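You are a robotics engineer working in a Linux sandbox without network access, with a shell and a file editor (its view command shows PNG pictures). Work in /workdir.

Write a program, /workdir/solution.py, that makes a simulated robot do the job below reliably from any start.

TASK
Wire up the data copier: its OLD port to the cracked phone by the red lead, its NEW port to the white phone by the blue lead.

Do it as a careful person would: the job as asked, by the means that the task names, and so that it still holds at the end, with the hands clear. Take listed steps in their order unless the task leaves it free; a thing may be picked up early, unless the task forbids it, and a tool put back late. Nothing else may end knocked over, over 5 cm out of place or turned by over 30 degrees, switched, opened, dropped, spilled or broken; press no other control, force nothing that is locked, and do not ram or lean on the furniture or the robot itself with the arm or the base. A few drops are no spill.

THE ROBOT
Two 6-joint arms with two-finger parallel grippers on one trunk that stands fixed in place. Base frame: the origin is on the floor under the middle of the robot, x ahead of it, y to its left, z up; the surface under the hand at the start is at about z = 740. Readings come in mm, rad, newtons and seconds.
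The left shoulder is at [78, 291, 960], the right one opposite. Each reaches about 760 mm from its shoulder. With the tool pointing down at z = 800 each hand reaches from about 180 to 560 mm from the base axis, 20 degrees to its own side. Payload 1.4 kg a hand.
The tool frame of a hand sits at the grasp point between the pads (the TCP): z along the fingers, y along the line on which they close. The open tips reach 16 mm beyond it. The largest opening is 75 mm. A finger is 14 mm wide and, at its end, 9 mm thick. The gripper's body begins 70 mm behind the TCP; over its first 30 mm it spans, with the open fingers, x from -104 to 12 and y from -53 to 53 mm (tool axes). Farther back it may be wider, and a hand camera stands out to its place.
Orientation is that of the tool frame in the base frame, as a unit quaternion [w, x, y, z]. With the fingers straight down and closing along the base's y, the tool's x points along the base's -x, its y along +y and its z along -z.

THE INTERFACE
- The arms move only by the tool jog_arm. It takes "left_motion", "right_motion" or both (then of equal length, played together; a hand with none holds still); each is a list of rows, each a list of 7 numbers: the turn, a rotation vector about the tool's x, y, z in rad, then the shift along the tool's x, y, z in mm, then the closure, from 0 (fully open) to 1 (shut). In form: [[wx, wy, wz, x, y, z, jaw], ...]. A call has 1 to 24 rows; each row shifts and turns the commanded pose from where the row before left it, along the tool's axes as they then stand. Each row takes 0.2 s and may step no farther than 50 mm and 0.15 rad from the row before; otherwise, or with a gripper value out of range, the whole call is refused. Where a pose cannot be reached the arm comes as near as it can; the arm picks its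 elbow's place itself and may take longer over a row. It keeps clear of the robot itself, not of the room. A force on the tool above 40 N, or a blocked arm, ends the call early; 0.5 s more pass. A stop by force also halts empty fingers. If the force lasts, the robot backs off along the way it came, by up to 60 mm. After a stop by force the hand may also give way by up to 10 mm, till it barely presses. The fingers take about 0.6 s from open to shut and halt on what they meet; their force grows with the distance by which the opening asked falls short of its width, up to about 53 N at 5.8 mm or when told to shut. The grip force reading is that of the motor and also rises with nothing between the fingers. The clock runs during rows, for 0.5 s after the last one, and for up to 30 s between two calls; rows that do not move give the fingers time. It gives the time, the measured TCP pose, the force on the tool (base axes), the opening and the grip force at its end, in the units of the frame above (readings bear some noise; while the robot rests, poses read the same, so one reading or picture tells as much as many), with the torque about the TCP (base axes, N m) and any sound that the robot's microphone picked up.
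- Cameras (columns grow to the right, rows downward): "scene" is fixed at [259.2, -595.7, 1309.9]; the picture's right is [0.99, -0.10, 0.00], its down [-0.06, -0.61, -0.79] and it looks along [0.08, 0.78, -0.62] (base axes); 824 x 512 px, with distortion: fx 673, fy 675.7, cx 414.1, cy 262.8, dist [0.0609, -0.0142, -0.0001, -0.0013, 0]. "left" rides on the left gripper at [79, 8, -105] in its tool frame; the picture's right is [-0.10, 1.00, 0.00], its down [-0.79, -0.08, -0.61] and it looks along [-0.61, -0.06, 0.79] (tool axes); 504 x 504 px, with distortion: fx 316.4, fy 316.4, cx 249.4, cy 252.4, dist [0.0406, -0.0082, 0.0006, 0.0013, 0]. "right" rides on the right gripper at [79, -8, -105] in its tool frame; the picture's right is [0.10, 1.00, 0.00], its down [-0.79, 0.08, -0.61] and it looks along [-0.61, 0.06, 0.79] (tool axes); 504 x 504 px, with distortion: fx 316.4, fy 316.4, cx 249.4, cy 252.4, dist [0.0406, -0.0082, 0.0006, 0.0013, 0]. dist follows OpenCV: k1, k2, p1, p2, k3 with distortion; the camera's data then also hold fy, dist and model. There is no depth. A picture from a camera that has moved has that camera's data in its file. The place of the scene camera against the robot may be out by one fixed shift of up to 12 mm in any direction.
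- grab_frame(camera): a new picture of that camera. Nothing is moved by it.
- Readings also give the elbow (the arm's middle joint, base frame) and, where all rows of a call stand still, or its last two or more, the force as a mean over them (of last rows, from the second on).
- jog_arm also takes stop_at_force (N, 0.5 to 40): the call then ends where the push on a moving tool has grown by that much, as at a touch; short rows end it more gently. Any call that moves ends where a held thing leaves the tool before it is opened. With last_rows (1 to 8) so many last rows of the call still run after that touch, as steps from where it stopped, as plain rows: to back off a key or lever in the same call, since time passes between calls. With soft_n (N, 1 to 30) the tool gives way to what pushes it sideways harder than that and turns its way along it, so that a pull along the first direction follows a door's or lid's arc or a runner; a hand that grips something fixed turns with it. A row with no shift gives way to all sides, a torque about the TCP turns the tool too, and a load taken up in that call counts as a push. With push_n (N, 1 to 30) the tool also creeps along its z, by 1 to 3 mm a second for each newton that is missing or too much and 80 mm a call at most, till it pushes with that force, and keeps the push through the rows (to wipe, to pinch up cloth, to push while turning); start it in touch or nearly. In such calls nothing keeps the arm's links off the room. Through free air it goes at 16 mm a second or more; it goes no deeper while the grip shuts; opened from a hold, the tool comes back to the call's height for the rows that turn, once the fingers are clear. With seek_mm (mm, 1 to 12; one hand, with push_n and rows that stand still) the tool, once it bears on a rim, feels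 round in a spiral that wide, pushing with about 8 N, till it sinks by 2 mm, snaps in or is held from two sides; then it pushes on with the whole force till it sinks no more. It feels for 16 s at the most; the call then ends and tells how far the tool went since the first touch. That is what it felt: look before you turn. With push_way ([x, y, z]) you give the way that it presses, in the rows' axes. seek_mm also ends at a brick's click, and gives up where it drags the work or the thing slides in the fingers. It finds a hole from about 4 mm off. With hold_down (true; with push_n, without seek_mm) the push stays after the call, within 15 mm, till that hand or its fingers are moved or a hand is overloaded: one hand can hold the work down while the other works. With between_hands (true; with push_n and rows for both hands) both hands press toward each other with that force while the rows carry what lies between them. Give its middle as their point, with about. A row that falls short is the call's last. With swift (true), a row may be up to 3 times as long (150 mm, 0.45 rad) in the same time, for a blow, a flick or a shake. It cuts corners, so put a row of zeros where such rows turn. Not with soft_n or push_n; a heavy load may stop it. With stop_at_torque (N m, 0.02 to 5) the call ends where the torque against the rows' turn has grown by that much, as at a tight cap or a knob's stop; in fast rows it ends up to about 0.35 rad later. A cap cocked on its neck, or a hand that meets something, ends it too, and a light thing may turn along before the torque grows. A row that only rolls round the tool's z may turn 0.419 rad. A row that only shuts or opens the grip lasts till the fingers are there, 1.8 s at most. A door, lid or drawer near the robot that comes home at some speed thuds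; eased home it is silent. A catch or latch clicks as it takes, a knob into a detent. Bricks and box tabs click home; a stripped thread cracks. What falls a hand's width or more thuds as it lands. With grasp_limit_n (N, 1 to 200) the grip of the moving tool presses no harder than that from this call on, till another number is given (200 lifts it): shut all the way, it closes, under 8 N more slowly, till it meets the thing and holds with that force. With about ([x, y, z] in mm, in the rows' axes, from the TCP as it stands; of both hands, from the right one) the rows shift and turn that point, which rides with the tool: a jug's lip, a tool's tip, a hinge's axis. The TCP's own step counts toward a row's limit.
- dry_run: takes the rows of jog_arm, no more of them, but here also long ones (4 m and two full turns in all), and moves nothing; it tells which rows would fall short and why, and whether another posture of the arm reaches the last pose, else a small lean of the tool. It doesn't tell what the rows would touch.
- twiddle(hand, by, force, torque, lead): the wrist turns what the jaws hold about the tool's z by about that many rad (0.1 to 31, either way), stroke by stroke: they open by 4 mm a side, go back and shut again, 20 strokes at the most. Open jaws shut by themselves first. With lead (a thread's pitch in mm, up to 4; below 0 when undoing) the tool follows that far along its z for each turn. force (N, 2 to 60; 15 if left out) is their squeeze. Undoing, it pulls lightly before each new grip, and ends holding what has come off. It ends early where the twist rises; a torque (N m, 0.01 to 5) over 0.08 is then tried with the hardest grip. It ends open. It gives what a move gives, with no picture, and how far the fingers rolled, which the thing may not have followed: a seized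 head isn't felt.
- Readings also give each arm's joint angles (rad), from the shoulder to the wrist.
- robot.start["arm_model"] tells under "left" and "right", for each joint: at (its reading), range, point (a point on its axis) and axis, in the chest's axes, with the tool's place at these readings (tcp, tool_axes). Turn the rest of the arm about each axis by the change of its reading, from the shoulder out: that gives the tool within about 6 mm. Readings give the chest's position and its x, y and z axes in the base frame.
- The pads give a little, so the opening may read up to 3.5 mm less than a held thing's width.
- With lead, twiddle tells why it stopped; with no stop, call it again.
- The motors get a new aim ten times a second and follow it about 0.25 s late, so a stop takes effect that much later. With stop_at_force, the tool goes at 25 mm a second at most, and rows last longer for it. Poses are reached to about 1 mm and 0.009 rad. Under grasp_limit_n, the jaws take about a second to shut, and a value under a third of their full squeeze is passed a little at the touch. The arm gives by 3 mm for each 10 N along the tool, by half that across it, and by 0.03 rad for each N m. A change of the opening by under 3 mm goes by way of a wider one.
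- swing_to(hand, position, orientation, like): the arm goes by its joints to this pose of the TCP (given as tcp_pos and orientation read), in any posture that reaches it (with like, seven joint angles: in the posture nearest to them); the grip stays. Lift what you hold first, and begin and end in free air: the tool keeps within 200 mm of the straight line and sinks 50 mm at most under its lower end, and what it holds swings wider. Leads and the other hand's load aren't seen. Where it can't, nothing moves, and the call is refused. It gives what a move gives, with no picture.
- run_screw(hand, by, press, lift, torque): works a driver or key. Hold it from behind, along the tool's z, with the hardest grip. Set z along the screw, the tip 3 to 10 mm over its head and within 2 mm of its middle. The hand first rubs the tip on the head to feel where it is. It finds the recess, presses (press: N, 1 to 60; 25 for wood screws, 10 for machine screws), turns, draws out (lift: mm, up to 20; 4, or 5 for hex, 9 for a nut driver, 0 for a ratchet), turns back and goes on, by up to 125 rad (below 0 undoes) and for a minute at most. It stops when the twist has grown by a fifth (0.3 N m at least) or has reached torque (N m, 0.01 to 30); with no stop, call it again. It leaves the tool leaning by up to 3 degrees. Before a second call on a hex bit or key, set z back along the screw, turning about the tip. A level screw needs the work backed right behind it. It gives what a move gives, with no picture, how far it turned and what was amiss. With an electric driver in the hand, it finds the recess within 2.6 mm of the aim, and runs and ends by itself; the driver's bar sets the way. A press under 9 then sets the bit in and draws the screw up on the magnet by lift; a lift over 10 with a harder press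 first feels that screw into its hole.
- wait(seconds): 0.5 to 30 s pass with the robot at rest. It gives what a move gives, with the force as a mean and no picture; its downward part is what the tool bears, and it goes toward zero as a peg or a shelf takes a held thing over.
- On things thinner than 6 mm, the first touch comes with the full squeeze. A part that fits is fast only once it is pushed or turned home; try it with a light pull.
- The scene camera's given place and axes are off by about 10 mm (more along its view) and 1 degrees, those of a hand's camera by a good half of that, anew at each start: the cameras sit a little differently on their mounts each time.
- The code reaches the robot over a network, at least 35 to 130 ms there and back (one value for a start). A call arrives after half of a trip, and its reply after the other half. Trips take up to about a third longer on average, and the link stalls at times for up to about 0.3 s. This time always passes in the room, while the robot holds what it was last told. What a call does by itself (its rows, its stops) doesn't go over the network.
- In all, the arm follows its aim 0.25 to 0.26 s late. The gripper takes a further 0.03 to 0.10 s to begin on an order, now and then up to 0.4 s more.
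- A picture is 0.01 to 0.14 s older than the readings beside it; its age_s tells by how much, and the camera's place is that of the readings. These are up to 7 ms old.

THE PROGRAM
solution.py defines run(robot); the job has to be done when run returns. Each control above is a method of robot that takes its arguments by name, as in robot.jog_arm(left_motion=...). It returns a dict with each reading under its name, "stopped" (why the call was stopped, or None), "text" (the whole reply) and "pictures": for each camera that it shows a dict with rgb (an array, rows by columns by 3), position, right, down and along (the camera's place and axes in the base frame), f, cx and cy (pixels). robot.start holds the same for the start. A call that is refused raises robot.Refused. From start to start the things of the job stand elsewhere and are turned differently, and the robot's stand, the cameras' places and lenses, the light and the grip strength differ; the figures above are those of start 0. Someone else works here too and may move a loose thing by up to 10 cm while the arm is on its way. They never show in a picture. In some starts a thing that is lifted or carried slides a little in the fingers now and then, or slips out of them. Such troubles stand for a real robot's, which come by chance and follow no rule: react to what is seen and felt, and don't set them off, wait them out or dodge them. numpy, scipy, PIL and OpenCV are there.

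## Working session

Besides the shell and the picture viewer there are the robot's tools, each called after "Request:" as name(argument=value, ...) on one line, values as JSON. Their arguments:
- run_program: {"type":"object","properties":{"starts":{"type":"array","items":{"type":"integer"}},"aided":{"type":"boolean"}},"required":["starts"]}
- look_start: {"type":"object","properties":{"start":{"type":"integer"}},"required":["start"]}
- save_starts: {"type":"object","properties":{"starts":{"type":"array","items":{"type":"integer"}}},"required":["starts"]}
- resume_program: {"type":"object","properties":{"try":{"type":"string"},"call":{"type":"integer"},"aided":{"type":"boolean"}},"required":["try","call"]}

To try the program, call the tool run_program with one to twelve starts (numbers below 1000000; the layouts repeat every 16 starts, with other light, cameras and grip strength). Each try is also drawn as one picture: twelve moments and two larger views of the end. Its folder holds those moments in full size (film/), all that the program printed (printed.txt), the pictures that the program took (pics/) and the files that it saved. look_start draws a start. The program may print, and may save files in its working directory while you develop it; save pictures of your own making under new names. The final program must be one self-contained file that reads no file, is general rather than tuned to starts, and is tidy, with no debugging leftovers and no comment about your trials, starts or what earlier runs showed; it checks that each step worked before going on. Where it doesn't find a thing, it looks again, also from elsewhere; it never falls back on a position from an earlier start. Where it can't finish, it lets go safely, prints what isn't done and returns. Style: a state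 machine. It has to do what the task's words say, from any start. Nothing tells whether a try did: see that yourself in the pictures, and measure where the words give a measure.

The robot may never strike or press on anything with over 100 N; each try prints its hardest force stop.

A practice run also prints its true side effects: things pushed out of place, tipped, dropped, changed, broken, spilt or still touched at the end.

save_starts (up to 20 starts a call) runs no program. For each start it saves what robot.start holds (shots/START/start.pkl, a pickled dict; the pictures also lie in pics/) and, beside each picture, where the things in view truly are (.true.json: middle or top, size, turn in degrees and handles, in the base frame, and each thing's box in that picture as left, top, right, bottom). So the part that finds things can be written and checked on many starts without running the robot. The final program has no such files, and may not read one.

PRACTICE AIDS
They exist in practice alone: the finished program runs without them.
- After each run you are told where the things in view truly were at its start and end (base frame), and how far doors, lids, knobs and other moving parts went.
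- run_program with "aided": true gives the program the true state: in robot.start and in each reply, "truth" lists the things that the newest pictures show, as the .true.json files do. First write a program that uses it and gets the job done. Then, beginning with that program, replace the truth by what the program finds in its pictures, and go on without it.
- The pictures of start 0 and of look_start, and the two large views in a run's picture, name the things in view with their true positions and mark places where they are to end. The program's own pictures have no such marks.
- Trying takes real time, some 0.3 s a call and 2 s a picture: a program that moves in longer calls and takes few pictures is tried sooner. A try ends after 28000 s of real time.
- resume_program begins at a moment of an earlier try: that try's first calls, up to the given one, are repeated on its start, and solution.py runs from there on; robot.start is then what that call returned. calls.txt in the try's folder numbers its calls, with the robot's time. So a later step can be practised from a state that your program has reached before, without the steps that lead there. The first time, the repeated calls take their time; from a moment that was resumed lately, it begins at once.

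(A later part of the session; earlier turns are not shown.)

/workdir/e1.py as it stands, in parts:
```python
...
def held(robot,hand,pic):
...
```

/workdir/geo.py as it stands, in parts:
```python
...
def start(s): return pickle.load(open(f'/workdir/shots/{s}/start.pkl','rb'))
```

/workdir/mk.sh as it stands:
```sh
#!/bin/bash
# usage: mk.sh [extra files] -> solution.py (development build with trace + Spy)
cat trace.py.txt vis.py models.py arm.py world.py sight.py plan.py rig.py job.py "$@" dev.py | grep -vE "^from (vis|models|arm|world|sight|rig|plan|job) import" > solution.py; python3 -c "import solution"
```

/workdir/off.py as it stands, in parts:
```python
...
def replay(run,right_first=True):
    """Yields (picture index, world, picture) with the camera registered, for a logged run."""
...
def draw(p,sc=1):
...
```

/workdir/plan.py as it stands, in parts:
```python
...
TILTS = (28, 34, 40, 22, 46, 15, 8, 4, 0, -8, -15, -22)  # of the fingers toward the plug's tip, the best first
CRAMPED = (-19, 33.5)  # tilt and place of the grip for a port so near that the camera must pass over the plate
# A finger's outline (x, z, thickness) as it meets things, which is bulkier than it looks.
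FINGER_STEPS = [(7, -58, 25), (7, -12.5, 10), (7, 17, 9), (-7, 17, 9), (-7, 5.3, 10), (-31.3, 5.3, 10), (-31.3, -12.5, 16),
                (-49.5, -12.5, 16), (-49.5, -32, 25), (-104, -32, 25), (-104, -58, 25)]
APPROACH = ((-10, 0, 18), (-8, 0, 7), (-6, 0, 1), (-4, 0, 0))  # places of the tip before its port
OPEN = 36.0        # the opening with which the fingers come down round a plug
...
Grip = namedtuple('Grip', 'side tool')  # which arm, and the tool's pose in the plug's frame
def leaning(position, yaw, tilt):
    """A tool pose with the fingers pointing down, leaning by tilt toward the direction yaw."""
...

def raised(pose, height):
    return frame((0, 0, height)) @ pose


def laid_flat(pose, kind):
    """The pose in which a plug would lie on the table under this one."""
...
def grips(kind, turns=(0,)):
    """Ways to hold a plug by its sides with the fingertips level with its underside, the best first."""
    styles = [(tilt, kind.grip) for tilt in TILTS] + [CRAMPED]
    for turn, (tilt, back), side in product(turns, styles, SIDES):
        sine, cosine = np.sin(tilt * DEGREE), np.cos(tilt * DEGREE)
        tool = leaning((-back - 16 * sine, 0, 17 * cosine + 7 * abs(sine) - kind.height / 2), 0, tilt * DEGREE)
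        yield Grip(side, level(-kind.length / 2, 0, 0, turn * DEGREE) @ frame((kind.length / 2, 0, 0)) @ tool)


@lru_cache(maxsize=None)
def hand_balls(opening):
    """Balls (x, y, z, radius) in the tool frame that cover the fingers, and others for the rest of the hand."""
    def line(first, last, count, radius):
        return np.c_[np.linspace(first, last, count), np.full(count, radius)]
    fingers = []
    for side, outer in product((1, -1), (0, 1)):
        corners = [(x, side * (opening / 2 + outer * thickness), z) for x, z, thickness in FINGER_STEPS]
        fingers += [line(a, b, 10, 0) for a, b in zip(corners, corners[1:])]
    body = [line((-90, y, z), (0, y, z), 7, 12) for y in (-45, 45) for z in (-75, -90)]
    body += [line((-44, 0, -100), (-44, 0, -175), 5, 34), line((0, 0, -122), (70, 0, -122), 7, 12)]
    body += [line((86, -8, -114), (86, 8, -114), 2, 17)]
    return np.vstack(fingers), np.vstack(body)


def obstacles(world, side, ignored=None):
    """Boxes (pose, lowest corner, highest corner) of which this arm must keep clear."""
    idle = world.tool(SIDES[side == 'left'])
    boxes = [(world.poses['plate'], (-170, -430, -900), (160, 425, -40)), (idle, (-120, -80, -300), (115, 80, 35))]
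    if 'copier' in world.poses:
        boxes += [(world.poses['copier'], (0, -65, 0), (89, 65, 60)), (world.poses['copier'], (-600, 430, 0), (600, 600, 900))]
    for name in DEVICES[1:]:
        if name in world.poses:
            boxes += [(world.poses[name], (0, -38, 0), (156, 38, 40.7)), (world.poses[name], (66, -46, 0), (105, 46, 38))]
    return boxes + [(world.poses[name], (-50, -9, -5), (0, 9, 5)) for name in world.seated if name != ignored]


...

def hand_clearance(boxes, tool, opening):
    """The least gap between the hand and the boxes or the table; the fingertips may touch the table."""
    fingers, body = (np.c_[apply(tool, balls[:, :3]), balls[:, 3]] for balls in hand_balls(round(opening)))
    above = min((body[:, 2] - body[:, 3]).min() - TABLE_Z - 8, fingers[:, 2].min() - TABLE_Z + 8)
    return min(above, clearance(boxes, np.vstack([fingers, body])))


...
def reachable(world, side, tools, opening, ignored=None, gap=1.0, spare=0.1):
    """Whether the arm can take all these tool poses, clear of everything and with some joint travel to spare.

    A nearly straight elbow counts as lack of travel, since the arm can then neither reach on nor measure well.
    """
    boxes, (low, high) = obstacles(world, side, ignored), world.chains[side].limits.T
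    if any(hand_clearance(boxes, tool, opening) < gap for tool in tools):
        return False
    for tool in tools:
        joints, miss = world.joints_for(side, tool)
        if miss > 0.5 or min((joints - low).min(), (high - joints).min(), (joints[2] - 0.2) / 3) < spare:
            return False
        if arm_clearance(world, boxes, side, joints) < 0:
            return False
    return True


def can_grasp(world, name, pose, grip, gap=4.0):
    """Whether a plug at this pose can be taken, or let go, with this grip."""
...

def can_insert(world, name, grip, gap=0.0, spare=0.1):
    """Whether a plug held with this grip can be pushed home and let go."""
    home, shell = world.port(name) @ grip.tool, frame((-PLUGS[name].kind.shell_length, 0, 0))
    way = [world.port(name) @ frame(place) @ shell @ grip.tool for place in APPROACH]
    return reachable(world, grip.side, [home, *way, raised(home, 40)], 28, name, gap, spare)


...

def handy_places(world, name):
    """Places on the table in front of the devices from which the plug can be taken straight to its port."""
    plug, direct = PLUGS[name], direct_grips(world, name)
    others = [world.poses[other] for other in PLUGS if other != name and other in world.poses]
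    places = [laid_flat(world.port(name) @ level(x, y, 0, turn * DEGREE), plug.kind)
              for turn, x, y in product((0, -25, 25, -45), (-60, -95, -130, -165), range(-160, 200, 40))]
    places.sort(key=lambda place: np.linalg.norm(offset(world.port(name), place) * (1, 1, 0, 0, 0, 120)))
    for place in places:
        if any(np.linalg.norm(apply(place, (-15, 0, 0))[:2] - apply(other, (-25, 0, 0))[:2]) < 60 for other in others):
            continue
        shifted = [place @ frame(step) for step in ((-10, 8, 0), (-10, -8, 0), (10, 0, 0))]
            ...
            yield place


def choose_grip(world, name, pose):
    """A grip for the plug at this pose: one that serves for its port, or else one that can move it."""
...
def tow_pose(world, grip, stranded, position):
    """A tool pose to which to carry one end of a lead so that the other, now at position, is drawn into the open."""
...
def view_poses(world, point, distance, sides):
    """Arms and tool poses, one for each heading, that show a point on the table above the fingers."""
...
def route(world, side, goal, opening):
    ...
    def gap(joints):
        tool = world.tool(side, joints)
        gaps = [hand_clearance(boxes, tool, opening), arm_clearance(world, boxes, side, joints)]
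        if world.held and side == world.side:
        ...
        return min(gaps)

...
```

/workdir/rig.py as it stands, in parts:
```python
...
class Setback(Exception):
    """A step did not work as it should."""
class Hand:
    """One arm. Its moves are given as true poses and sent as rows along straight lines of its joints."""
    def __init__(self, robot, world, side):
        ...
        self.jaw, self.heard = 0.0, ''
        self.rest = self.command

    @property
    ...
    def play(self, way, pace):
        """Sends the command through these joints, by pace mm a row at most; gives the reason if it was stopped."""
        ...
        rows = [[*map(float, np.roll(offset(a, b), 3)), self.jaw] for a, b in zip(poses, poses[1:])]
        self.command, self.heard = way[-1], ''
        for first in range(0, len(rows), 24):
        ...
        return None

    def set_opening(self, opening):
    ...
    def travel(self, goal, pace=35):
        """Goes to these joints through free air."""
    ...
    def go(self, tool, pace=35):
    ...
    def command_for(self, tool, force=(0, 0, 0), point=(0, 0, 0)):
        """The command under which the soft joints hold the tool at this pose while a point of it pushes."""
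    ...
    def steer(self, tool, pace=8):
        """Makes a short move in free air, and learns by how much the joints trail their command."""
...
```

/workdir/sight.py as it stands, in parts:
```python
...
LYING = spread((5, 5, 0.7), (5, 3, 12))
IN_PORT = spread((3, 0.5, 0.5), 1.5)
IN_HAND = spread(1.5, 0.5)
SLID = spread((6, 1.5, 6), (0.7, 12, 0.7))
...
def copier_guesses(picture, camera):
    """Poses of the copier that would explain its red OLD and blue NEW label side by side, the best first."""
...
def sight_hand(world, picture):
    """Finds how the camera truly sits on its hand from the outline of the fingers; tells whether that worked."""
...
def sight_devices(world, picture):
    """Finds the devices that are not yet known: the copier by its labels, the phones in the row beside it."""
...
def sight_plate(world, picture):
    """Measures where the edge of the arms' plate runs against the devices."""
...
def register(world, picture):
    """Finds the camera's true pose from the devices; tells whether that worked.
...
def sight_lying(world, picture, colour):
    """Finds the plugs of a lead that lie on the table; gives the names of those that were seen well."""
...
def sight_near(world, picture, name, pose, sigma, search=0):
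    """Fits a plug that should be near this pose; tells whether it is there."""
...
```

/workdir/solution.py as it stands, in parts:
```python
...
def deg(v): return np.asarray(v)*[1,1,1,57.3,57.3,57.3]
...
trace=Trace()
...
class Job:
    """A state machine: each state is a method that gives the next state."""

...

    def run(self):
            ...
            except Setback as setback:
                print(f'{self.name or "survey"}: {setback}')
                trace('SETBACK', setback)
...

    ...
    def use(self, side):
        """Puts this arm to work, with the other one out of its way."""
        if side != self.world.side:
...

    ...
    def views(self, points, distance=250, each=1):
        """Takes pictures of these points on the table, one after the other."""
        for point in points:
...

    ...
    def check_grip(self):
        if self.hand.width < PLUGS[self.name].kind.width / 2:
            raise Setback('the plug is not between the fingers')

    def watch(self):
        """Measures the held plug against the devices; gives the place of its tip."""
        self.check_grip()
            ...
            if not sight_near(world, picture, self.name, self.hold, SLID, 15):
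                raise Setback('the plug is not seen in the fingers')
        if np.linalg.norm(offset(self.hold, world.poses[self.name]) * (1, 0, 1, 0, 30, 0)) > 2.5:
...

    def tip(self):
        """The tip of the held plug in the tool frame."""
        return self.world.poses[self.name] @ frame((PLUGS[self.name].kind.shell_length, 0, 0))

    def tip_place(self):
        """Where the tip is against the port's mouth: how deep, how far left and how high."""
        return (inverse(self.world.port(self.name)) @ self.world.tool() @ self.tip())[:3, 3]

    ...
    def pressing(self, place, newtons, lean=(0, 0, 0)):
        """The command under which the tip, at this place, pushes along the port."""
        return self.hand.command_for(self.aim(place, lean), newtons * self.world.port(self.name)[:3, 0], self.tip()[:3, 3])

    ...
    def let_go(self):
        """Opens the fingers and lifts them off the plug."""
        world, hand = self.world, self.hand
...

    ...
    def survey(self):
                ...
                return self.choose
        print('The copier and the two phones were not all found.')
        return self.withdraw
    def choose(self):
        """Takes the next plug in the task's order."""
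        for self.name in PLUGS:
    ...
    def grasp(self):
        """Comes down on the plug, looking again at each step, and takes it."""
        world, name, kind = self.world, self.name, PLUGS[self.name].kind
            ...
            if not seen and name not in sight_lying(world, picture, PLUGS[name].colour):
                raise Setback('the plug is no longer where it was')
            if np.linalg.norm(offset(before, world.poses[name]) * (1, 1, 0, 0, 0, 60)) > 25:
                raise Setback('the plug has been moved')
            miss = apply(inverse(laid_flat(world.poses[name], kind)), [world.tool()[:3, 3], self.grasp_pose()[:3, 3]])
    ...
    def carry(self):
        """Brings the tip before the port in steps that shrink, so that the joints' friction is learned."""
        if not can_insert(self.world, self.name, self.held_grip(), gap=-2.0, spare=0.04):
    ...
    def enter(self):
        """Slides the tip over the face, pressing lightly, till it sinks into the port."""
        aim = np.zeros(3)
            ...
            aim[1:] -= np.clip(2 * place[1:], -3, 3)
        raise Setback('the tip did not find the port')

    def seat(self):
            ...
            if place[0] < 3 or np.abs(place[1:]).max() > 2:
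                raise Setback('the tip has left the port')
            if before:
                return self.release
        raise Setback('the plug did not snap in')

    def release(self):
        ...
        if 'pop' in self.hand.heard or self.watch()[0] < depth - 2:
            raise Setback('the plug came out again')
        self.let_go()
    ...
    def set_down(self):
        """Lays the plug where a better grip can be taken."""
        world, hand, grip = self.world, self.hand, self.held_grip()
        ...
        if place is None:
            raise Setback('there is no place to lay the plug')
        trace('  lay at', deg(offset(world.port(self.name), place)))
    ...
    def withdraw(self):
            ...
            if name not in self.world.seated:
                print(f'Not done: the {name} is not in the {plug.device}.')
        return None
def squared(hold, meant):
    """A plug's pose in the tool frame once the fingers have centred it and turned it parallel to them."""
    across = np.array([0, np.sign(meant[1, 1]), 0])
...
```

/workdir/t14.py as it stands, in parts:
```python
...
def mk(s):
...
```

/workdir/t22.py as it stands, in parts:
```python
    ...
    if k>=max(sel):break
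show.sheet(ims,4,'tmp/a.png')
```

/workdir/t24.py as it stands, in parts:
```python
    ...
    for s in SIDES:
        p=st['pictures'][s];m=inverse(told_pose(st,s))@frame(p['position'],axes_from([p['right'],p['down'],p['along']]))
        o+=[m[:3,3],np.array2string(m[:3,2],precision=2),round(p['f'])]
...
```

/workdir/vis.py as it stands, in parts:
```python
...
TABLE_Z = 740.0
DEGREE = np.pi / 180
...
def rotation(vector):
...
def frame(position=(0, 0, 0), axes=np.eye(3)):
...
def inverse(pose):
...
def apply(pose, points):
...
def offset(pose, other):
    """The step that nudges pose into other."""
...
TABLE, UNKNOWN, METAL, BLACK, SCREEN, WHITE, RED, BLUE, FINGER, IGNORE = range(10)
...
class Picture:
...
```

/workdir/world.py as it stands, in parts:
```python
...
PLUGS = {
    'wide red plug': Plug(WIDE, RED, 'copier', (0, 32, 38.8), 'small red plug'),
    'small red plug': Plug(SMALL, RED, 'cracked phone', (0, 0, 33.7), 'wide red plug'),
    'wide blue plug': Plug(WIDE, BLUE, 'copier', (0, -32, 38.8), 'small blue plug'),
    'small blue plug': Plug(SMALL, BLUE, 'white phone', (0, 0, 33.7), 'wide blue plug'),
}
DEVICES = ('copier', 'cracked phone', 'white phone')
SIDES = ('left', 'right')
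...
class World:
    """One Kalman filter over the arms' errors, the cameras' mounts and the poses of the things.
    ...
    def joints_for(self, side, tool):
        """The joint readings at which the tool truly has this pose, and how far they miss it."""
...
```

```bash
cd /workdir; cp job.py old/job_v2.py; cp plan.py old/plan_v2.py
python3 - <<'E'
import re
s=open('plan.py').read()
s=s.replace("""CRAMPED = (-19, 33.5)  # tilt and place of the grip for a port so near that the camera must pass over the plate
""","""CRAMPED = (-8, 9.5, 3.7)  # tilt, place and height of the grip for a port so near that the camera hardly passes the plate
REST = {'left': np.array([0.1, 0.0, 1.8, 1.3, 1.57, 0.0]), 'right': np.array([-1.6, 0.35, 1.2, 1.3, 1.57, 0.0])}
""")
s=s.replace("""    styles = [(tilt, kind.grip) for tilt in TILTS] + [CRAMPED]
    for turn, (tilt, back), side in product(turns, styles, SIDES):
        sine, cosine = np.sin(tilt * DEGREE), np.cos(tilt * DEGREE)
        tool = leaning((-back - 16 * sine, 0, 17 * cosine + 7 * abs(sine) - kind.height / 2), 0, tilt * DEGREE)
""","""    styles = [(tilt, kind.grip, 0) for tilt in TILTS] + [CRAMPED]
    for turn, (tilt, back, lift), side in product(turns, styles, SIDES):
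        sine, cosine = np.sin(tilt * DEGREE), np.cos(tilt * DEGREE)
        tool = leaning((-back - 16 * sine, 0, 17 * cosine + 7 * abs(sine) - kind.height / 2 + lift), 0, tilt * DEGREE)
""")
s=s.replace("def hand_balls(opening):","def hand_balls(side, opening):")
s=s.replace("""    for side, outer in product((1, -1), (0, 1)):
        corners = [(x, side * (opening / 2 + outer * thickness), z) for x, z, thickness in FINGER_STEPS]
""","""    for way, outer in product((1, -1), (0, 1)):
        corners = [(x, way * (opening / 2 + outer * thickness), z) for x, z, thickness in FINGER_STEPS]
""")
s=s.replace("""    body += [line((86, -8, -114), (86, 8, -114), 2, 17)]
""","""    camera = frame((86, 8.5 if side == 'left' else -8.5, -114.5), rotation((0, -38 * DEGREE, 0)))
    body += [line(*apply(camera, [(x, -11, z), (x, 11, z)]), 4, 1) for x, z in product((-11, 0, 11), repeat=2)]
""")
s=s.replace("""    \"\"\"Boxes (pose, lowest corner, highest corner) of which this arm must keep clear.\"\"\"
    idle = world.tool(SIDES[side == 'left'])
    boxes = [(world.poses['plate'], (-170, -430, -900), (160, 425, -40)), (idle, (-120, -80, -300), (115, 80, 35))]
""","""    \"\"\"Boxes (pose, lowest corner, highest corner) of which this arm must keep clear; the first is the plate.\"\"\"
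    other = SIDES[side == 'left']
    boxes = [(world.poses['plate'], (-170, -430, -900), (159, 425, -41)),
             (world.tool(other, REST[other]), (-120, -80, -300), (115, 80, 35))]
""")
s=s.replace("def hand_clearance(boxes, tool, opening):","def hand_clearance(boxes, side, tool, opening):")
s=s.replace("hand_balls(round(opening))","hand_balls(side, round(opening))")
s=s.replace("hand_clearance(boxes, tool, opening) < gap","hand_clearance(boxes, side, tool, opening) < gap")
s=s.replace("gaps = [hand_clearance(boxes, tool, opening)","gaps = [hand_clearance(boxes, side, tool, opening)")
a=s.index("def can_insert");b=s.index("def handy_places")
s=s[:a]+'''def port_pose(world, name, grip, place, lean=(0, 0, 0), swerve=6):
    """The tool pose that brings the tip to this place against the port's mouth, turned about the tip by lean.

    The hand also swerves sideways about the tip, by up to swerve degrees, if its camera would be too near the plate.
    """
    plate, shell, tried = obstacles(world, grip.side)[:1], frame((-PLUGS[name].kind.shell_length, 0, 0)), []
    for yaw in sorted(range(-swerve, swerve + 1), key=abs):
        tool = world.port(name) @ frame(place, rotation(np.add(lean, (0, 0, yaw * DEGREE)))) @ shell @ grip.tool
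        tried.append((hand_clearance(plate, grip.side, tool, 28), tool))
        if tried[-1][0] > 3:
            break
    return max(tried, key=lambda option: option[0])[1]


def can_insert(world, name, grip, gap=0.0, spare=0.1, swerve=6):
    """Whether a plug held with this grip can be pushed home and let go."""
    home = world.port(name) @ grip.tool
    if not reachable(world, grip.side, [home, raised(home, 40)], 28, name, gap, spare):
        return False
    way = [port_pose(world, name, grip, place, swerve=swerve) for place in APPROACH]
    return reachable(world, grip.side, way, 28, name, gap, spare)


def direct_grips(world, name):
    """The grips with which this plug can be pushed home: first those with room to spare, then the tight ones."""
    ranked = []
    for grip in grips(PLUGS[name].kind):
        if can_insert(world, name, grip, -1.0):
            faults = [not can_insert(world, name, grip, gap, spare, 0) for gap, spare in ((1, 0.1), (2.5, 0.1), (-1, 0.2))]
            ranked.append((sum(faults), grip))
    least = min((faults for faults, _ in ranked), default=0)
    return [grip for faults, grip in sorted(ranked, key=lambda entry: entry[0]) if faults <= least + 1]


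'''+s[b:]
open('plan.py','w').write(s)
s=open('rig.py').read()
s=s.replace("""        self.rest = self.command
""","")
s=s.replace("self.command, self.heard = way[-1], ''","self.command = way[-1]")
open('rig.py','w').write(s)
E
cat > job.py <<'E'
from rig import *

ROUNDS = 7       # times that a plug may be taken up
TOUCH = 3.0      # N with which a tip feels for its port
TUG = 3.0        # N of the light pull that tries a plug
ROLL, PITCH, YAW = 2 * DEGREE * np.eye(3)
PUSHES = ((12, PITCH), (14, YAW), (14, ROLL), (16, PITCH), (18, YAW), (18, ROLL), (20, PITCH), (23, YAW), (23, PITCH))


class Job:
    """A state machine: each state is a method that gives the next state."""

    def __init__(self, robot):
        self.robot, self.world = robot, World(robot.start)
        self.hands = {side: Hand(robot, self.world, side) for side in SIDES}
        self.name = self.grip = self.hold = self.stranded = None
        self.rounds, self.setbacks, self.hands_seen = dict.fromkeys(PLUGS, 0), 0, set()

    def run(self, state):
        while state:
            try:
                trace.state(self, state)
                state = state()
            except (Setback, self.robot.Refused) as setback:
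                print(f'{self.name or "survey"}: {setback}')
                trace('SETBACK', setback)
                self.setbacks += 1
                state = self.recover if self.setbacks < 10 else self.report

    # Looking

    @property
    def hand(self):
        return self.hands[self.world.side]

    def use(self, side):
        """Puts this arm to work, with the other one out of its way."""
        if side != self.world.side:
            self.hand.travel(REST[self.world.side])
            self.world.side = side

    def study(self, picture):
        """Learns from a picture of the hand at work where its camera and the devices are."""
        world = self.world
        if world.side not in self.hands_seen and not world.held and sight_hand(world, picture):
            self.hands_seen.add(world.side)
        register(world, picture)
        if not self.surveyed():
            sight_devices(world, picture)
        return picture

    def surveyed(self):
        return all(name in self.world.poses for name in DEVICES)

    def look(self):
        side = self.world.side
        return self.study(Picture(self.robot.grab_frame(camera=side)['pictures'][side]))

    def views(self, points, distance=250, each=1):
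        """Takes pictures of these points on the table, one after the other."""
        for point in points:
            sides = sorted(SIDES, key=lambda side: side != self.world.side)
            for side, tool in islice(view_poses(self.world, np.r_[point[:2], TABLE_Z], distance, sides), each):
                self.use(side)
                self.hand.jaw = 0.0
                self.hand.go(tool)
                yield self.look()

    def find(self, name):
        """Looks for a plug: where it was last seen, in its port, then all along the devices."""
        world, port = self.world, self.world.port(name)
        last = world.poses.setdefault(name, laid_flat(port @ frame((-100, 0, 0)), PLUGS[name].kind))
        places = [(x, y, 0) for x in (-110, -20, -200) for y in (0, 120, -120, 240, -240)]
        for picture in self.views([last[:3, 3], *apply(port, places)]):
            if name in sight_lying(world, picture, PLUGS[name].colour) or self.sight_in_port(picture, name):
                return True
        return False

    def sight_in_port(self, picture, name):
        return sight_near(self.world, picture, name, self.world.port(name) @ frame((-2, 0, 0)), IN_PORT)

    def seen_home(self, picture, name):
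        """Whether the picture shows this plug all the way in its port."""
        world = self.world
        home = self.sight_in_port(picture, name) and offset(world.port(name), world.poses[name])[0] > -2.5
        trace('  home', name, home, trace.score, deg(offset(world.port(name), world.poses[name])))
        return home

    # Holding

    def gripping(self):
        return bool(self.world.held) and self.hand.width > PLUGS[self.name].kind.width / 2

    def check_grip(self):
        if not self.gripping():
            raise Setback('the plug is not between the fingers')

    def watch(self, must_see=True):
        """Measures the held plug against the devices; gives the place of its tip."""
        self.check_grip()
        world, picture = self.world, self.look()
        seen = sight_near(world, picture, self.name, self.hold, IN_HAND)
        if not (seen or sight_near(world, picture, self.name, self.hold, SLID, 15)) and must_see:
            raise Setback('the plug is not seen in the fingers')
        if np.linalg.norm(offset(self.hold, world.poses[self.name]) * (1, 0, 1, 0, 30, 0)) > 2.5:
            trace('  slid', deg(offset(self.hold, world.poses[self.name])))
            self.hold = world.poses[self.name]
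        trace.held(self)
        return self.tip_place()

    def held_grip(self):
        return Grip(self.world.side, inverse(self.world.poses[self.name]))

    def tip(self):
        """The tip of the held plug in the tool frame."""
        return apply(self.world.poses[self.name], (PLUGS[self.name].kind.shell_length, 0, 0))

    def tip_place(self):
        """Where the tip is against the port's mouth: how deep, how far left and how high."""
        return apply(inverse(self.world.port(self.name)) @ self.world.tool(), self.tip())

    def at_port(self):
        place = self.tip_place()
        return place[0] > -3 and np.abs(place).max() < 15

    def aim(self, place, lean=(0, 0, 0)):
        return port_pose(self.world, self.name, self.held_grip(), place, lean)

    def pressing(self, place, newtons, lean=(0, 0, 0)):
        """The command under which the tip, at this place, pushes along the port."""
        return self.hand.command_for(self.aim(place, lean), newtons * self.world.port(self.name)[:3, 0], self.tip())

    def rock(self, place, newtons, lean):
        """Pushes while rocking the plug to and fro about its tip, then eases off."""
        way = [self.pressing(place, newtons, way * lean) for way in (0, 1, 1, -1, -1, 1, 1, -1, -1, 0)]
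        self.hand.play(way + [self.pressing(place, TOUCH)], 45)
        trace('  rock', newtons, lean.argmax(), np.array(place))

    def snapped(self):
        return self.hand.heard.rfind('snap') > self.hand.heard.rfind('pop')

    def let_go(self):
        """Opens the fingers and lifts them off the plug."""
        world, hand = self.world, self.hand
        if world.held:
            pose, world.held = world.pose(self.name), None
            world.place(self.name, pose, LYING)
        hand.set_opening(max(hand.width, PLUGS[self.name].kind.width + 14))
        hand.steer(raised(world.tool(), 35), 12)

    # States

    def begin(self):
        """Reads the start's pictures and moves the left arm aside."""
        for self.world.side in ('right', 'left'):
            self.study(Picture(self.robot.start['pictures'][self.world.side]))
        self.use('right')
        return self.survey

    def survey(self):
        """Finds the three devices, and measures from above how near they stand to the arms' plate."""
        world = self.world
        self.use('right')
        self.hand.go(OVERVIEW)
        picture = self.look()
        sight_plate(world, picture)
        if self.surveyed():
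            for colour in (RED, BLUE):
                sight_lying(world, picture, colour)
            return self.choose
        scene = Picture(self.robot.start['pictures']['scene'])
        hints = [pose[:3, 3] for pose in copier_guesses(scene, scene.told)]
        for _ in self.views(hints + list(product((420, 560), (0, -200, 200))), 340, each=2):
            if self.surveyed():
                return self.survey
        print('The copier and the two phones were not all found.')
        return self.withdraw

    def choose(self):
        """Takes the next plug in the task's order."""
        for name in PLUGS:
            if name not in self.world.seated and self.rounds[name] < ROUNDS:
                self.name, self.setbacks = name, 0
                self.rounds[name] += 1
                return self.locate
        return self.inspect

    def locate(self):
        """Finds the lead's loose plugs and a grip. One that is out of reach is to be drawn out by the other."""
        world, partner = self.world, PLUGS[self.name].partner
        loose = [end for end in (partner, self.name) if end not in world.seated]
        ways = {end: self.find(end) and choose_grip(world, end, world.poses[end]) for end in loose}
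        self.stranded = next((end for end in loose if not ways[end]), None)
        if self.stranded == self.name:
            self.name = partner
            world.seated.discard(partner)
            ways[partner] = choose_grip(world, partner, world.poses[partner])
        self.grip = ways[self.name]
        if not self.grip:
            raise Setback('neither end of the lead can be taken')
        trace.grip(self)
        if self.grip.side != world.side:
            self.use(self.grip.side)
            self.find(self.name)
        return self.grasp

    def grasp(self):
        """Comes down on the plug, looking again at each step, and takes it."""
        world, name, kind = self.world, self.name, PLUGS[self.name].kind
        self.use(self.grip.side)
        hand, on_table = self.hand, world.poses[name][2, 3] < TABLE_Z + 20
        pose, low = laid_flat(world.poses[name], kind) if on_table else world.poses[name], -1.5 * on_table
        hand.jaw = 1 - OPEN / 75
        hand.go(raised(pose @ self.grip.tool, 55))
        for height in (30, 12, low, low, 5, low, 5, low, None):
            picture, before = self.look(), pose
            seen = sight_near(world, picture, name, pose, LYING if on_table else IN_PORT, 12)
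            if not seen and name not in sight_lying(world, picture, PLUGS[name].colour):
                raise Setback('the plug is no longer where it was')
            pose = laid_flat(world.poses[name], kind) if on_table else world.poses[name]
            if np.linalg.norm(offset(before, pose) * (1, 1, 0, 0, 0, 60)) > 25:
                raise Setback('the plug has been moved')
            miss = (inverse(pose) @ world.tool() - self.grip.tool)[:3, 3]
            trace('  miss', miss, trace.fit, trace.score)
            trace.plug(world, name)
            if height is None or (np.abs(miss) < (1.8, 4, 1.2)).all():
                break
            hand.steer(raised(pose @ self.grip.tool, height))
        hand.set_opening(0)
        self.hold, world.held = squared(inverse(world.tool()) @ pose, inverse(self.grip.tool)), name
        world.place(name, self.hold, IN_HAND)
        trace('  width', hand.width)
        self.check_grip()
        if not on_table:
            return self.draw_out
        hand.steer(raised(world.tool(), 30))
        self.watch()
        return self.tow

    def tow(self):
        """Draws the lead's other end, if it is stranded, out to where a hand can take it."""
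        world, other, self.stranded = self.world, self.stranded, None
        if other:
            tool = tow_pose(world, self.held_grip(), other, world.poses[other][:3, 3])
            if tool is None:
                return self.set_down
            trace('  tow to', tool[:3, 3])
            self.hand.go(tool, 15)
            self.watch(must_see=False)
        return self.carry

    def carry(self):
        """Brings the tip before the port in steps that shrink, so that the joints' friction is learned."""
        self.hand.heard = ''
        for place in APPROACH:
            if not can_insert(self.world, self.name, self.held_grip(), gap=-2.0, spare=0.04):
                return self.set_down
            if place == APPROACH[0]:
                self.hand.go(self.aim(place), 20)
            else:
                self.hand.steer(self.aim(place))
            self.watch()
        return self.enter

    def enter(self):
        """Slides the tip over the face, pressing lightly, till it sinks into the port."""
        aim = np.zeros(3)
        for turn in range(16):
            self.hand.play([self.pressing(aim, TOUCH)], 8)
            place = self.watch()
            if np.abs(place[1:]).max() < 1.4:
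                self.rock(aim, 7 if place[0] < 2.5 else 10, (PITCH, YAW)[turn % 2])
                place = self.watch(must_see=False)
                if place[0] > 3.5:
                    return self.seat
            if np.abs(place[1:]).max() > 6:
                break
            aim[1:] -= np.clip(2 * place[1:], -3, 3)
        raise Setback('the tip did not find the port')

    def seat(self):
        """Rocks the plug home, pushing harder each time, and once more after it has snapped in."""
        place = self.tip_place()
        for newtons, lean in PUSHES:
            last = self.snapped()
            self.rock((place[0] + 1, 0, 0), newtons, lean)
            place = self.watch(must_see=False)
            if place[0] < 3 or np.abs(place[1:]).max() > 2.5:
                raise Setback('the tip has left the port')
            if last and self.snapped():
                return self.release
        if not self.snapped() and place[0] < PLUGS[self.name].kind.shell_length - 0.8:
            raise Setback('the plug did not snap in')
        return self.release

    def release(self):
        """Tries the plug with a light pull, lets go of it and sees that it stays."""
        world, depth = self.world, self.tip_place()[0]
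        self.hand.heard = ''
        self.hand.play([self.pressing((depth, 0, 0), newtons) for newtons in (-TUG, -TUG, 0)], 15)
        if 'pop' in self.hand.heard or self.watch(must_see=False)[0] < depth - 2:
            raise Setback('the plug came out again')
        self.let_go()
        if self.seen_home(self.look(), self.name) or any(self.seen_home(picture, self.name) for picture in self.views([world.port(self.name)[:3, 3]], 200, 2)):
            world.poses[self.name] = world.port(self.name)
            world.seated.add(self.name)
        return self.choose

    def draw_out(self):
        """Draws the held plug back from its port."""
        for newtons in (0, 6, 10, 14, 18):
            self.hand.play([self.pressing((-8, 0, 0), -newtons)], 10)
            if self.watch(must_see=False)[0] < -3:
                self.hand.steer(self.aim(APPROACH[0]))
                return self.tow if self.setbacks < 2 else self.set_down
        raise Setback('the plug does not come out')

    def set_down(self):
        """Lays the plug where a better grip can be taken."""
        world, hand, grip = self.world, self.hand, self.held_grip()
        place = next((place for place in handy_places(world, self.name) if can_grasp(world, self.name, place, grip)), None)
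        if place is None:
            raise Setback('there is no place to lay the plug')
        trace('  lay at', deg(offset(world.port(self.name), place)))
        hand.go(raised(place @ grip.tool, 20), 20)
        for height in (8, 0):
            self.watch(must_see=False)
            hand.steer(raised(place @ self.held_grip().tool, height))
        self.let_go()
        return self.choose

    def recover(self):
        """After a setback: tries the port once more, then lays the plug down; an empty hand rises and starts anew."""
        if not self.surveyed():
            return self.survey
        if self.gripping() and self.setbacks < 5:
            if self.at_port():
                return self.draw_out
            return self.tow if self.setbacks < 2 else self.set_down
        if self.name:
            self.let_go()
        return self.choose

    def inspect(self):
        """Looks once more at each plug that was pushed home, and takes up again any that is not."""
        world, sure = self.world, set()
        for name in PLUGS:
            for picture in self.views([world.port(name)[:3, 3]] if name in world.seated - sure else [], 200, 3):
                if self.seen_home(picture, name):
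                    sure.add(name)
                    break
        undone, world.seated = world.seated - sure, sure
        return self.choose if undone else self.withdraw

    def withdraw(self):
        """Takes the hands clear."""
        self.hand.travel(REST[self.world.side])
        return self.report

    def report(self):
        for name, plug in PLUGS.items():
            if name not in self.world.seated:
                print(f'Not done: the {name} is not in the {plug.device}.')
        if len(self.world.seated) == len(PLUGS):
            print('All four plugs are home.')


def squared(hold, meant):
    """A plug's pose in the tool frame once the fingers have centred it and turned it parallel to them."""
    across = np.array([0, np.sign(meant[1, 1]), 0])
    along = np.cross(across, hold[:3, 2])
    along /= np.linalg.norm(along)
    return frame(hold[:3, 3] * (1, 0, 1), np.c_[along, across, np.cross(along, across)])


def run(robot):
    job = Job(robot)
    job.run(job.begin)
E
python3 - <<'E'
s=open('/workdir/plan.py').read()
s=s.replace('''def raised(pose, height):''','''OVERVIEW = leaning((265, -120, 985), 0, -25 * DEGREE)  # from here the right camera sees the plate's edge and the table


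def raised(pose, height):''')
open('/workdir/plan.py','w').write(s)
s=open('/workdir/t13.py').read()
s=s.replace("+(f\"/{","+('h' if abs(T[2,3]-17.5)<.3 and abs(T[2,0]-.139)<.01 else '')+(f\"/{")
open('/workdir/t13.py','w').write(s)
E
./mk.sh && time python3 t13.py
```

```text
0 l34 [l34,r34,l40,r40,l46,r46,l28,r28] | l28 [l28,l34,l40,l46,l22] | l34 [l34,r34,l40,r40,l46,r46,l28,r28] | r-15* [l28,r28,l34,r34,l40,r40,r22,l46,r15,r8,l22,r46,r4] 21.6
1 l34 [l34,r34,l40,r40,l46,r46,l28,r28] | l46/25* [l34,l40,l46,l28] | l34 [l34,r34,l40,r40,l46,r46,l28,r28] | r8 [r28,r34,r40,r22,l46,r15,r8,l40,r46,r4] 16.2
2 l34 [l34,r34,l40,r40,l46,r46,l28,r28] | l28 [l28,l34,l40,l22,l46] | l34 [l34,r34,l40,r40,l46,r46,l28,r28] | r-22/-25* [r4,r8,r0,r-8h] 15.3
3 l34 [l34,r34,l40,r40,l46,r46,l28,r28] | l34 [l34,l40,l46,l28] | l34 [l34,r34,l40,r40,l46,r46,l28,r28] | r28/-45* [r28,r34,r22,l46,r15,r8,l40,r40,r4] 17.1
4 l34 [l34,r34,l40,r40,l46,r46,l28,r28] | l28 [l28,l34,l40,l22,l46] | r22/180* [l34,r34,l40,r40,l46,r46,l28,r28] | none* [r4,r0,r-8h] | tow False 19.0
5 l34 [l34,r34,l40,r40,l46,r46,l28,r28] | l28 [l28,l34,l40,l22,l46] | l34 [l34,r34,l40,r40,l46,r46,l28,r28] | none* [r4,r8,r0,r-8h] | tow [483. 143. 828.] 13.6
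6 l34 [l34,r34,l40,r40,l46,r46,r28] | l34 [r28,l34,r34,l40,r40,r22,l46,r46,r15,r8,l28,r4] | l34 [l34,r34,l40,r40,l46,r46,r28] | none* [r-8h] | tow [486.  -1. 828.] 12.7
7 r34 [r34,l40,r40,l46,r46,r28,l34] | l40/25* [l46,l40] | r34 [r34,l40,r40,l46,r46,r28] | r4 [r28,r34,r40,r22,r46,r15,r8,r4] 16.7
8 l34 [l34,r34,l40,r40,l46,r46,l28,r28] | l28 [l28,r28,l34,r34,l40,r40,l22,l46,r46,r22,l15,r15,r8] | l0/-25* [l34,r34,l40,r40,l46,r46,l28,r28] | none* [r-8h] | tow [433. 103. 826.] 18.4
9 l34 [l34,r34,l40,r40,l46,r46,l28,r28] | l40 [l40,l46,l34] | l34 [l34,r34,l40,r40,l46,r46,l28,r28] | r28 [r28,r34,l40,r40,r22,l46,r46,r15,r8,l34,r4] 14.6
10 l34 [l34,r34,l40,r40,l46,r46,l28,r28] | l28/25* [l34,l40,l46,l28] | l34 [l34,r34,l40,r40,l46,r46,l28,r28] | l22/-25* [l28,r28,l34,r34,l40,r40,l22,r22,l46,r46,r15,r8,r4] 25.2
11 l34 [l34,r34,l40,r40,l46,r46,l28,r28] | l34 [l34,l40,l46,l28] | l34 [l34,r34,l40,r40,l46,r46,l28,r28] | l28/-25* [l28,r28,l34,r34,l40,r40,l22,r22,l46,r46,r15,r8,r4] 23.0
12 l34 [l34,r34,l40,r40,l46,r46,l28,r28] | l34 [l28,l34,l40,l46,l22] | l22* [l34,r34,l40,r40,l46,r46,l28,r28] | r15 [l28,r28,l34,r34,l40,r40,r22,l46,r15,r8,l22,r46,r4] 19.1
13 l34 [l34,r34,l40,r40,l46,r46,l28,r28] | l28 [l28,l34,l40,l22,l46] | l34 [l34,r34,l40,r40,l46,r46,l28,r28] | l28/-25* [r4,r8,r0,r-8h] 15.9
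14 l34 [l34,r34,l40,r40,l46,r46,l28,r28] | l34 [l34,l40,l46,l28] | l34 [l34,r34,l40,r40,l46,r46,l28,r28] | r8 [l28,r28,l34,r34,l40,r40,l22,r22,l46,r46,r15,r8,r4] 18.1
15 l34 [l34,r34,l40,r40,l46,r46,l28,r28] | l28 [l28,l34,l40,l22,l46] | l34 [l34,r34,l40,r40,l46,r46,l28,r28] | none* [r4,r0,r-8h] | tow [403. 167. 828.] 11.7
[[   0.     1.    -0.    49.9]
 [   1.    -0.    -0.3 -681.3]
 [  -0.3    0.    -1.  1029.7]]
real	4m40.791s
user	4m35.844s
sys	0m0.557s
```

Request:
run_program(starts=[9,14], aided=true)

```text
start 9: the program crashed; ended at 54 s after 22 calls; force stops 0; side effects: wc red lead a is still touched; picture: runs/019_start9/film.png
truly, at the start (base frame, mm): red data lead middle [449.0, 81.0, 742.0]; wide red plug middle [516.0, -14.0, 744.0], turned -93.0 degrees; small red plug middle [546.0, 138.0, 744.0], turned -111.0 degrees; blue data lead middle [259.0, -77.0, 742.0]; wide blue plug middle [360.0, -20.0, 744.0], turned -112.0 degrees; small blue plug middle [323.0, -170.0, 744.0], turned -94.0 degrees; mailer left inner wall middle [199.0, -303.0, 741.0], turned to 0.0 degrees (shut 90.0, open 0.0); mailer left wall top middle [174.0, -328.0, 741.0], turned to 0.0 degrees (shut 90.0, open 0.0); mailer left outer wall middle [149.0, -353.0, 741.0], turned to -0.0 degrees (shut 90.0, open 0.0)
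truly, at the end (base frame, mm): red data lead middle [450.0, 82.0, 749.0]; wide red plug middle [516.0, -13.0, 765.0], turned -93.0 degrees; blue data lead middle [259.0, -77.0, 742.0]; wide blue plug middle [360.0, -20.0, 744.0], turned -112.0 degrees; small blue plug middle [323.0, -170.0, 744.0], turned -94.0 degrees; mailer right lid wing middle [103.0, -649.0, 741.0], turned to 0.0 degrees (shut 90.0, open 0.0); mailer right back ear middle [34.0, -592.0, 741.0], turned to 0.0 degrees (shut 90.0, open 0.0); mailer lid middle [181.0, -570.0, 741.0], turned to -0.0 degrees (shut 90.0, open 0.0); label feeder middle [-70.0, -821.0, 777.0], turned -135.0 degrees; mailer leaflet middle [314.0, -773.0, 873.0], turned -135.0 degrees; mailer tuck flap middle [240.0, -630.0, 741.0], turned to -0.0 degrees (shut 90.0, open 0.0); mailer right inner wall middle [-86.0, -588.0, 741.0], turned to 0.0 degrees (shut 90.0, open 0.0); wrapped phone middle [-180.0, -633.0, 748.0], turned -133.0 degrees; boxed cable middle [-205.0, -735.0, 748.0], turned -132.0 degrees; mailer left outer wall middle [149.0, -353.0, 741.0], turned to -0.0 degrees (shut 90.0, open 0.0); mailer left inner wall middle [199.0, -303.0, 741.0], turned to 0.0 degrees (shut 90.0, open 0.0)
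truly, parts that move: mailer left inner wall turns from 90 (shut) to 0 (open) degrees: 0 at the start, 0 to 0 on the way, 0 at the end; mailer left wall top turns from 90 (shut) to 0 (open) degrees: 0 at the start, 0 to 0 on the way, 0 at the end; mailer left outer wall turns from 90 (shut) to 0 (open) degrees: -0 at the start, -0 to -0 on the way, -0 at the end; mailer tuck flap turns from 90 (shut) to 0 (open) degrees: -0 at the start, -0 to -0 on the way, -0 at the end; mailer left lid wing turns from 90 (shut) to 0 (open) degrees: 0 at the start, 0 to 0 on the way, 0 at the end; mailer lid turns from 90 (shut) to 0 (open) degrees: -0 at the start, -0 to -0 on the way, -0 at the end; mailer right lid wing turns from 90 (shut) to 0 (open) degrees: 0 at the start, 0 to 0 on the way, 0 at the end; mailer right back ear turns from 90 (shut) to 0 (open) degrees: 0 at the start, 0 to 0 on the way, 0 at the end
Traceback (most recent call last):
  File "solution.py", line 1450, in run
    try: plain_run(trace.spy)
         ~~~~~~~~~^^^^^^^^^^^
  File "solution.py", line 1422, in run
    job.run(job.begin)
    ~~~~~~~^^^^^^^^^^^
  File "solution.py", line 1067, in run
    state = state()
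  File "solution.py", line 1281, in grasp
    self.watch()
    ~~~~~~~~~~^^
  File "solution.py", line 1152, in watch
    trace.held(self)
    ~~~~~~~~~~^^^^^^
  File "solution.py", line 25, in held
    s('   tip',deg(offset(w.port(j.name),w.tool()@j.tip())),'H',H[[0,2],3],round(np.degrees(np.arctan2(H[2,0],-H[0,0])),1),s.fit[2],s.score,'F',(np.array(r[w.side+'_contact_force'])@w.poses['copier'][:3,:3]).round(),(s.truth(j.name) or [''])[-1])
                                         ~~~~~~~~^~~~~~~~
ValueError: matmul: Input operand 1 has a mismatch in its core dimension 0, with gufunc signature (n?,k),(k,m?)->(n?,m?) (size 3 is different from 4)

start 14: the program crashed; ended at 60 s after 22 calls; force stops 0; side effects: wc red lead a is still touched; picture: runs/019_start14/film.png
truly, at the start (base frame, mm): red data lead middle [393.0, 143.0, 742.0]; wide red plug middle [399.0, 27.0, 744.0], turned -125.0 degrees; small red plug middle [505.0, 140.0, 744.0], turned -143.0 degrees; blue data lead middle [258.0, -69.0, 742.0]; wide blue plug middle [373.0, -52.0, 744.0], turned -133.0 degrees; small blue plug middle [284.0, -179.0, 744.0], turned -115.0 degrees; mailer left lid wing middle [260.0, -421.0, 741.0], turned to 0.0 degrees (shut 90.0, open 0.0); mailer lid middle [181.0, -500.0, 741.0], turned to -0.0 degrees (shut 90.0, open 0.0); mailer left back ear middle [203.0, -352.0, 741.0], turned to 0.0 degrees (shut 90.0, open 0.0); mailer tuck flap middle [241.0, -559.0, 741.0], turned to -0.0 degrees (shut 90.0, open 0.0); mailer back wall middle [120.0, -438.0, 741.0], turned to -0.0 degrees (shut 90.0, open 0.0); mailer leaflet middle [314.0, -703.0, 873.0], turned -135.0 degrees; mailer left outer wall middle [149.0, -282.0, 741.0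], turned to -0.0 degrees (shut 90.0, open 0.0); mailer left wall top middle [175.0, -257.0, 741.0], turned to 0.0 degrees (shut 90.0, open 0.0); mailer left inner wall middle [199.0, -232.0, 741.0], turned to 0.0 degrees (shut 90.0, open 0.0)
truly, at the end (base frame, mm): red data lead middle [392.0, 145.0, 748.0]; wide red plug middle [396.0, 31.0, 764.0], turned -126.0 degrees; small red plug middle [505.0, 140.0, 744.0], turned -143.0 degrees; blue data lead middle [258.0, -69.0, 742.0]; wide blue plug middle [373.0, -52.0, 744.0], turned -133.0 degrees; small blue plug middle [284.0, -179.0, 744.0], turned -115.0 degrees; label feeder middle [-70.0, -750.0, 777.0], turned -135.0 degrees; mailer leaflet middle [314.0, -703.0, 873.0], turned -135.0 degrees; boxed cable middle [-205.0, -665.0, 748.0], turned -132.0 degrees; black mended phone middle [-221.0, -832.0, 755.0], turned 42.0 degrees
truly, parts that move: mailer left lid wing turns from 90 (shut) to 0 (open) degrees: 0 at the start, 0 to 0 on the way, 0 at the end; mailer lid turns from 90 (shut) to 0 (open) degrees: -0 at the start, -0 to -0 on the way, -0 at the end; mailer left back ear turns from 90 (shut) to 0 (open) degrees: 0 at the start, 0 to 0 on the way, 0 at the end; mailer tuck flap turns from 90 (shut) to 0 (open) degrees: -0 at the start, -0 to -0 on the way, -0 at the end; mailer back wall turns from 90 (shut) to 0 (open) degrees: -0 at the start, -0 to -0 on the way, -0 at the end; mailer left outer wall turns from 90 (shut) to 0 (open) degrees: -0 at the start, -0 to -0 on the way, -0 at the end; mailer left wall top turns from 90 (shut) to 0 (open) degrees: 0 at the start, 0 to 0 on the way, 0 at the end; mailer left inner wall turns from 90 (shut) to 0 (open) degrees: 0 at the start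, 0 to 0 on the way, 0 at the end
Traceback (most recent call last):
  File "solution.py", line 1450, in run
    try: plain_run(trace.spy)
         ~~~~~~~~~^^^^^^^^^^^
  File "solution.py", line 1422, in run
    job.run(job.begin)
    ~~~~~~~^^^^^^^^^^^
  File "solution.py", line 1067, in run
    state = state()
  File "solution.py", line 1281, in grasp
    self.watch()
    ~~~~~~~~~~^^
  File "solution.py", line 1152, in watch
    trace.held(self)
    ~~~~~~~~~~^^^^^^
  File "solution.py", line 25, in held
    s('   tip',deg(offset(w.port(j.name),w.tool()@j.tip())),'H',H[[0,2],3],round(np.degrees(np.arctan2(H[2,0],-H[0,0])),1),s.fit[2],s.score,'F',(np.array(r[w.side+'_contact_force'])@w.poses['copier'][:3,:3]).round(),(s.truth(j.name) or [''])[-1])
                                         ~~~~~~~~^~~~~~~~
ValueError: matmul: Input operand 1 has a mismatch in its core dimension 0, with gufunc signature (n?,k),(k,m?)->(n?,m?) (size 3 is different from 4)
```

```bash
cd /workdir; python3 - <<'E'
import pickle
L=pickle.load(open('runs/019_start14/log.pkl','rb'))
seen={}
for n,r in L:
    for t in r.get('truth',[]):seen[t['name']]=t
for k,t in seen.items():
    if 'plug' not in k and 'lead' not in k:print(k,{a:b for a,b in t.items() if a in('centre','size','yaw','tilt','foot_top_z','corners','top_z')})
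E
sed -i 's/w.tool()@j.tip())/w.tool()@H@frame((PLUGS[j.name].kind.shell_length,0,0)))/' trace.py.txt
cut -c1-170 runs/019_start14/dev.txt
python3 - <<'E'
import sys;sys.path.insert(0,'/workdir')
from t14 import *
w=mk(0)
for s,q in (('right',[-1.6, 0.35, 1.2, 1.3, 1.57, 0.0]),('right',[-1.4, 0.0, 1.7, 1.3, 1.57, 0.0]),('left',REST['left'])):print(w.tool(s,np.array(q))[:3].round(2))
print(w.joints_for('right',OVERVIEW))
E
```

```text
mailer left lid wing {'centre': [260.0, -421.0, 741.0]}
mailer lid {'centre': [181.0, -500.0, 741.0]}
mailer left back ear {'centre': [203.0, -352.0, 741.0]}
mailer tuck flap {'centre': [241.0, -559.0, 741.0]}
mailer back wall {'centre': [120.0, -438.0, 741.0]}
mailer leaflet {'centre': [314.0, -703.0, 873.0], 'size': [420.0, 193.0, 265.0], 'yaw': -135.0, 'tilt': 0, 'foot_top_z': [740.0, 1005.0]}
mailer left outer wall {'centre': [149.0, -282.0, 741.0]}
mailer left wall top {'centre': [175.0, -257.0, 741.0]}
mailer left inner wall {'centre': [199.0, -232.0, 741.0]}
mailer {'centre': [57.0, -375.0, 741.0], 'size': [196.0, 113.0, 3.0], 'yaw': -135.0, 'tilt': 0, 'foot_top_z': [740.0, 743.0]}
c0 p0 STATE begin None
c0 p0 hand right 0.89 [ 0.9 -2.3 -7.4  0.7  0.2 -0.3]
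c0 p0 copier 0.75
c0 p0 cracked phone [0.58, 0.57] [  1.2 185.8  -0.   -0.    0.   -0.4]
c0 p0 white phone [0.68, 0.97] [  -2.2 -185.2    0.    -0.    -0.    -0.4]
c0 p0 hand left 0.97 [ 3.7 -3.3 11.6  0.7  0.  -0.4]
c0 p0 cracked phone [0.91, 0.56] [  1.5 185.6  -0.   -0.    0.   -0.7]
c1 p0 travel left (1, np.float64(133.3)) err [ 0.4 -1.1 -1.1 -0.1  0.1 -0.2]
c1 p0 STATE survey None
c2 p0   !! right hand out of reach, approached as far as the arm can: row 15 (row 15: joint 4 at its end (1 is at the shoulder); short by 18.0 mm and 0.087 rad)
c2 p0 travel right (1, np.float64(97.3)) err [-18.8   8.6   3.6  -2.7  -4.8  -0.9]
c3 p1 plate 50.1 0.5 [477.6 -57.5] [460.8 -57.5]
c3 p1  patch [186. 183.] [('wide blue plug', 0.42), ('small blue plug', 0.9)]
c3 p1  patch [289. 267.] [('wide blue plug', 0.92), ('small blue plug', 0.83)]
c3 p1     small blue plug [ 280.  -178.4  744. ] [-25.8   0.1  -0.5] (284.0, -179.0, 744.0, -25.0, 90)
c3 p1     wide blue plug [370.2 -52.4 744.5] [-43.7  -0.   -0. ] (373.0, -52.0, 744.0, -43.0, 90)
c3 p1 STATE choose None
c3 p1 STATE locate wide red plug
c4 p1 travel right (1, np.float64(34.9)) err [-25.8  -2.3  -2.   -0.2  -4.2   0.5]
c5 p2  patch [281.  96.] [('wide red plug', 0.75), ('small red plug', 0.9)]
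c5 p2     small red plug [506.4 141.8 744.2] [-52.8   0.7  -0.3] (505.0, 140.0, 744.0, -53.0, 90)
c6 p2 travel right (1, np.float64(26.0)) err [-9.8 26.1 -5.4 -4.9 -1.2  1.3]
c7 p3  patch [162. 110.] [('wide red plug', 0.92), ('small red plug', 0.41)]
c7 p3  patch [374. 122.] [('wide red plug', 0.42), ('small red plug', 0.92)]
c7 p3     wide red plug [398.1  28.  744.5] [-35.5   0.   -2.8] (399.0, 27.0, 744.0, -35.0, 90)
c7 p3     small red plug [504.9 140.5 744. ] [-53.4  -0.1   0.2] (505.0, 140.0, 744.0, -53.0, 90)
c7 p3   grip wide red plug left tilt 34 turn 0 stranded None
c9 p3 travel right (1, np.float64(18.1)) err [-2.1 -0.9 -7.2  0.3 -0.1 -0.2]
c10 p3 travel left (1, np.float64(118.4)) err [ 2.1  0.6 -0.8 -0.2  0.2 -0.1]
c11 p4  patch [502.  79.] [('wide red plug', 0.0), ('small red plug', 0.4)]
c11 p4  patch [463. 130.] [('wide red plug', 0.71), ('small red plug', 0.9)]
c11 p4  patch [246. 153.] [('wide red plug', 0.91), ('small red plug', 0.52)]
c11 p4     small red plug [508.5 136.6 743.9] [-54.5  -1.   -0.4] (505.0, 140.0, 744.0, -53.0, 90)
c11 p4     wide red plug [401.2  24.9 744.6] [-35.7   0.3  -1. ] (399.0, 27.0, 744.0, -35.0, 90)
c11 p4 STATE grasp wide red plug
c12 p4 travel left (1, np.float64(53.0)) err [ 4.9 -2.4  2.8  0.3  0.5  0.1]
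c13 p5   miss [-5.4 -1.6 49.3] (7, 488, 0.93) 0.91
c13 p5     wide red plug [401.9  24.7 744.4] [-35.7  -0.1  -0.5] (399.0, 27.0, 744.0, -35.0, 90)
c15 p6   miss [-0.2 -2.2 29.2] (6, 444, 0.91) 0.91
c15 p6     wide red plug [401.9  24.6 744.4] [-35.7  -0.2  -0. ] (399.0, 27.0, 744.0, -35.0, 90)
c17 p7   miss [ 0.4 -1.4 13. ] (6, 407, 0.9) 0.9
c17 p7     wide red plug [402.7  24.1 744.4] [-35.7  -0.3  -0.3] (399.0, 27.0, 744.0, -35.0, 90)
c19 p8   miss [ 1.3 -0.2  0.1] (6, 369, 0.96) 0.9
c19 p8     wide red plug [403.   23.7 744.3] [-35.8  -0.8  -0.4] (399.0, 27.0, 744.0, -35.0, 90)
c20 p8   width 15.7
c22 p9 END t 59.7 cpu 23.8
[[   0.     1.    -0.    49.9]
 [   1.    -0.    -0.3 -681.3]
 [  -0.3    0.    -1.  1029.7]]
[[  -0.2    1.     0.   105.5]
 [   1.     0.2   -0.1 -557.5]
 [  -0.1    0.    -1.  1007.2]]
[[ -1.    0.1   0.  298.2]
 [  0.1   1.   -0.  275.8]
 [ -0.   -0.   -1.  984.3]]
(array([0.5, 0.5, 1.4, 1.7, 1.4, 0.5]), 0.0005886254324423135)
```

```bash
cd /workdir; cat > t25.py <<'E'
from off import *
ims=[]
for run in ('019_start14','019_start9'):
  for k,w,p in replay(run):
    if k==1:
        sight_plate(w,p);ims.append(draw(p))
cv2.imwrite('tmp/a.png',np.hstack(ims))
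E
python3 t25.py | grep plate
```

```text
plate 50.099999999999994 0.49700598802395224 [477.6 -57.5] [460.8 -57.5]
plate 49.8 0.10843373493975905 [ 476.6 -110.9] [ 459.  -118.1]
```

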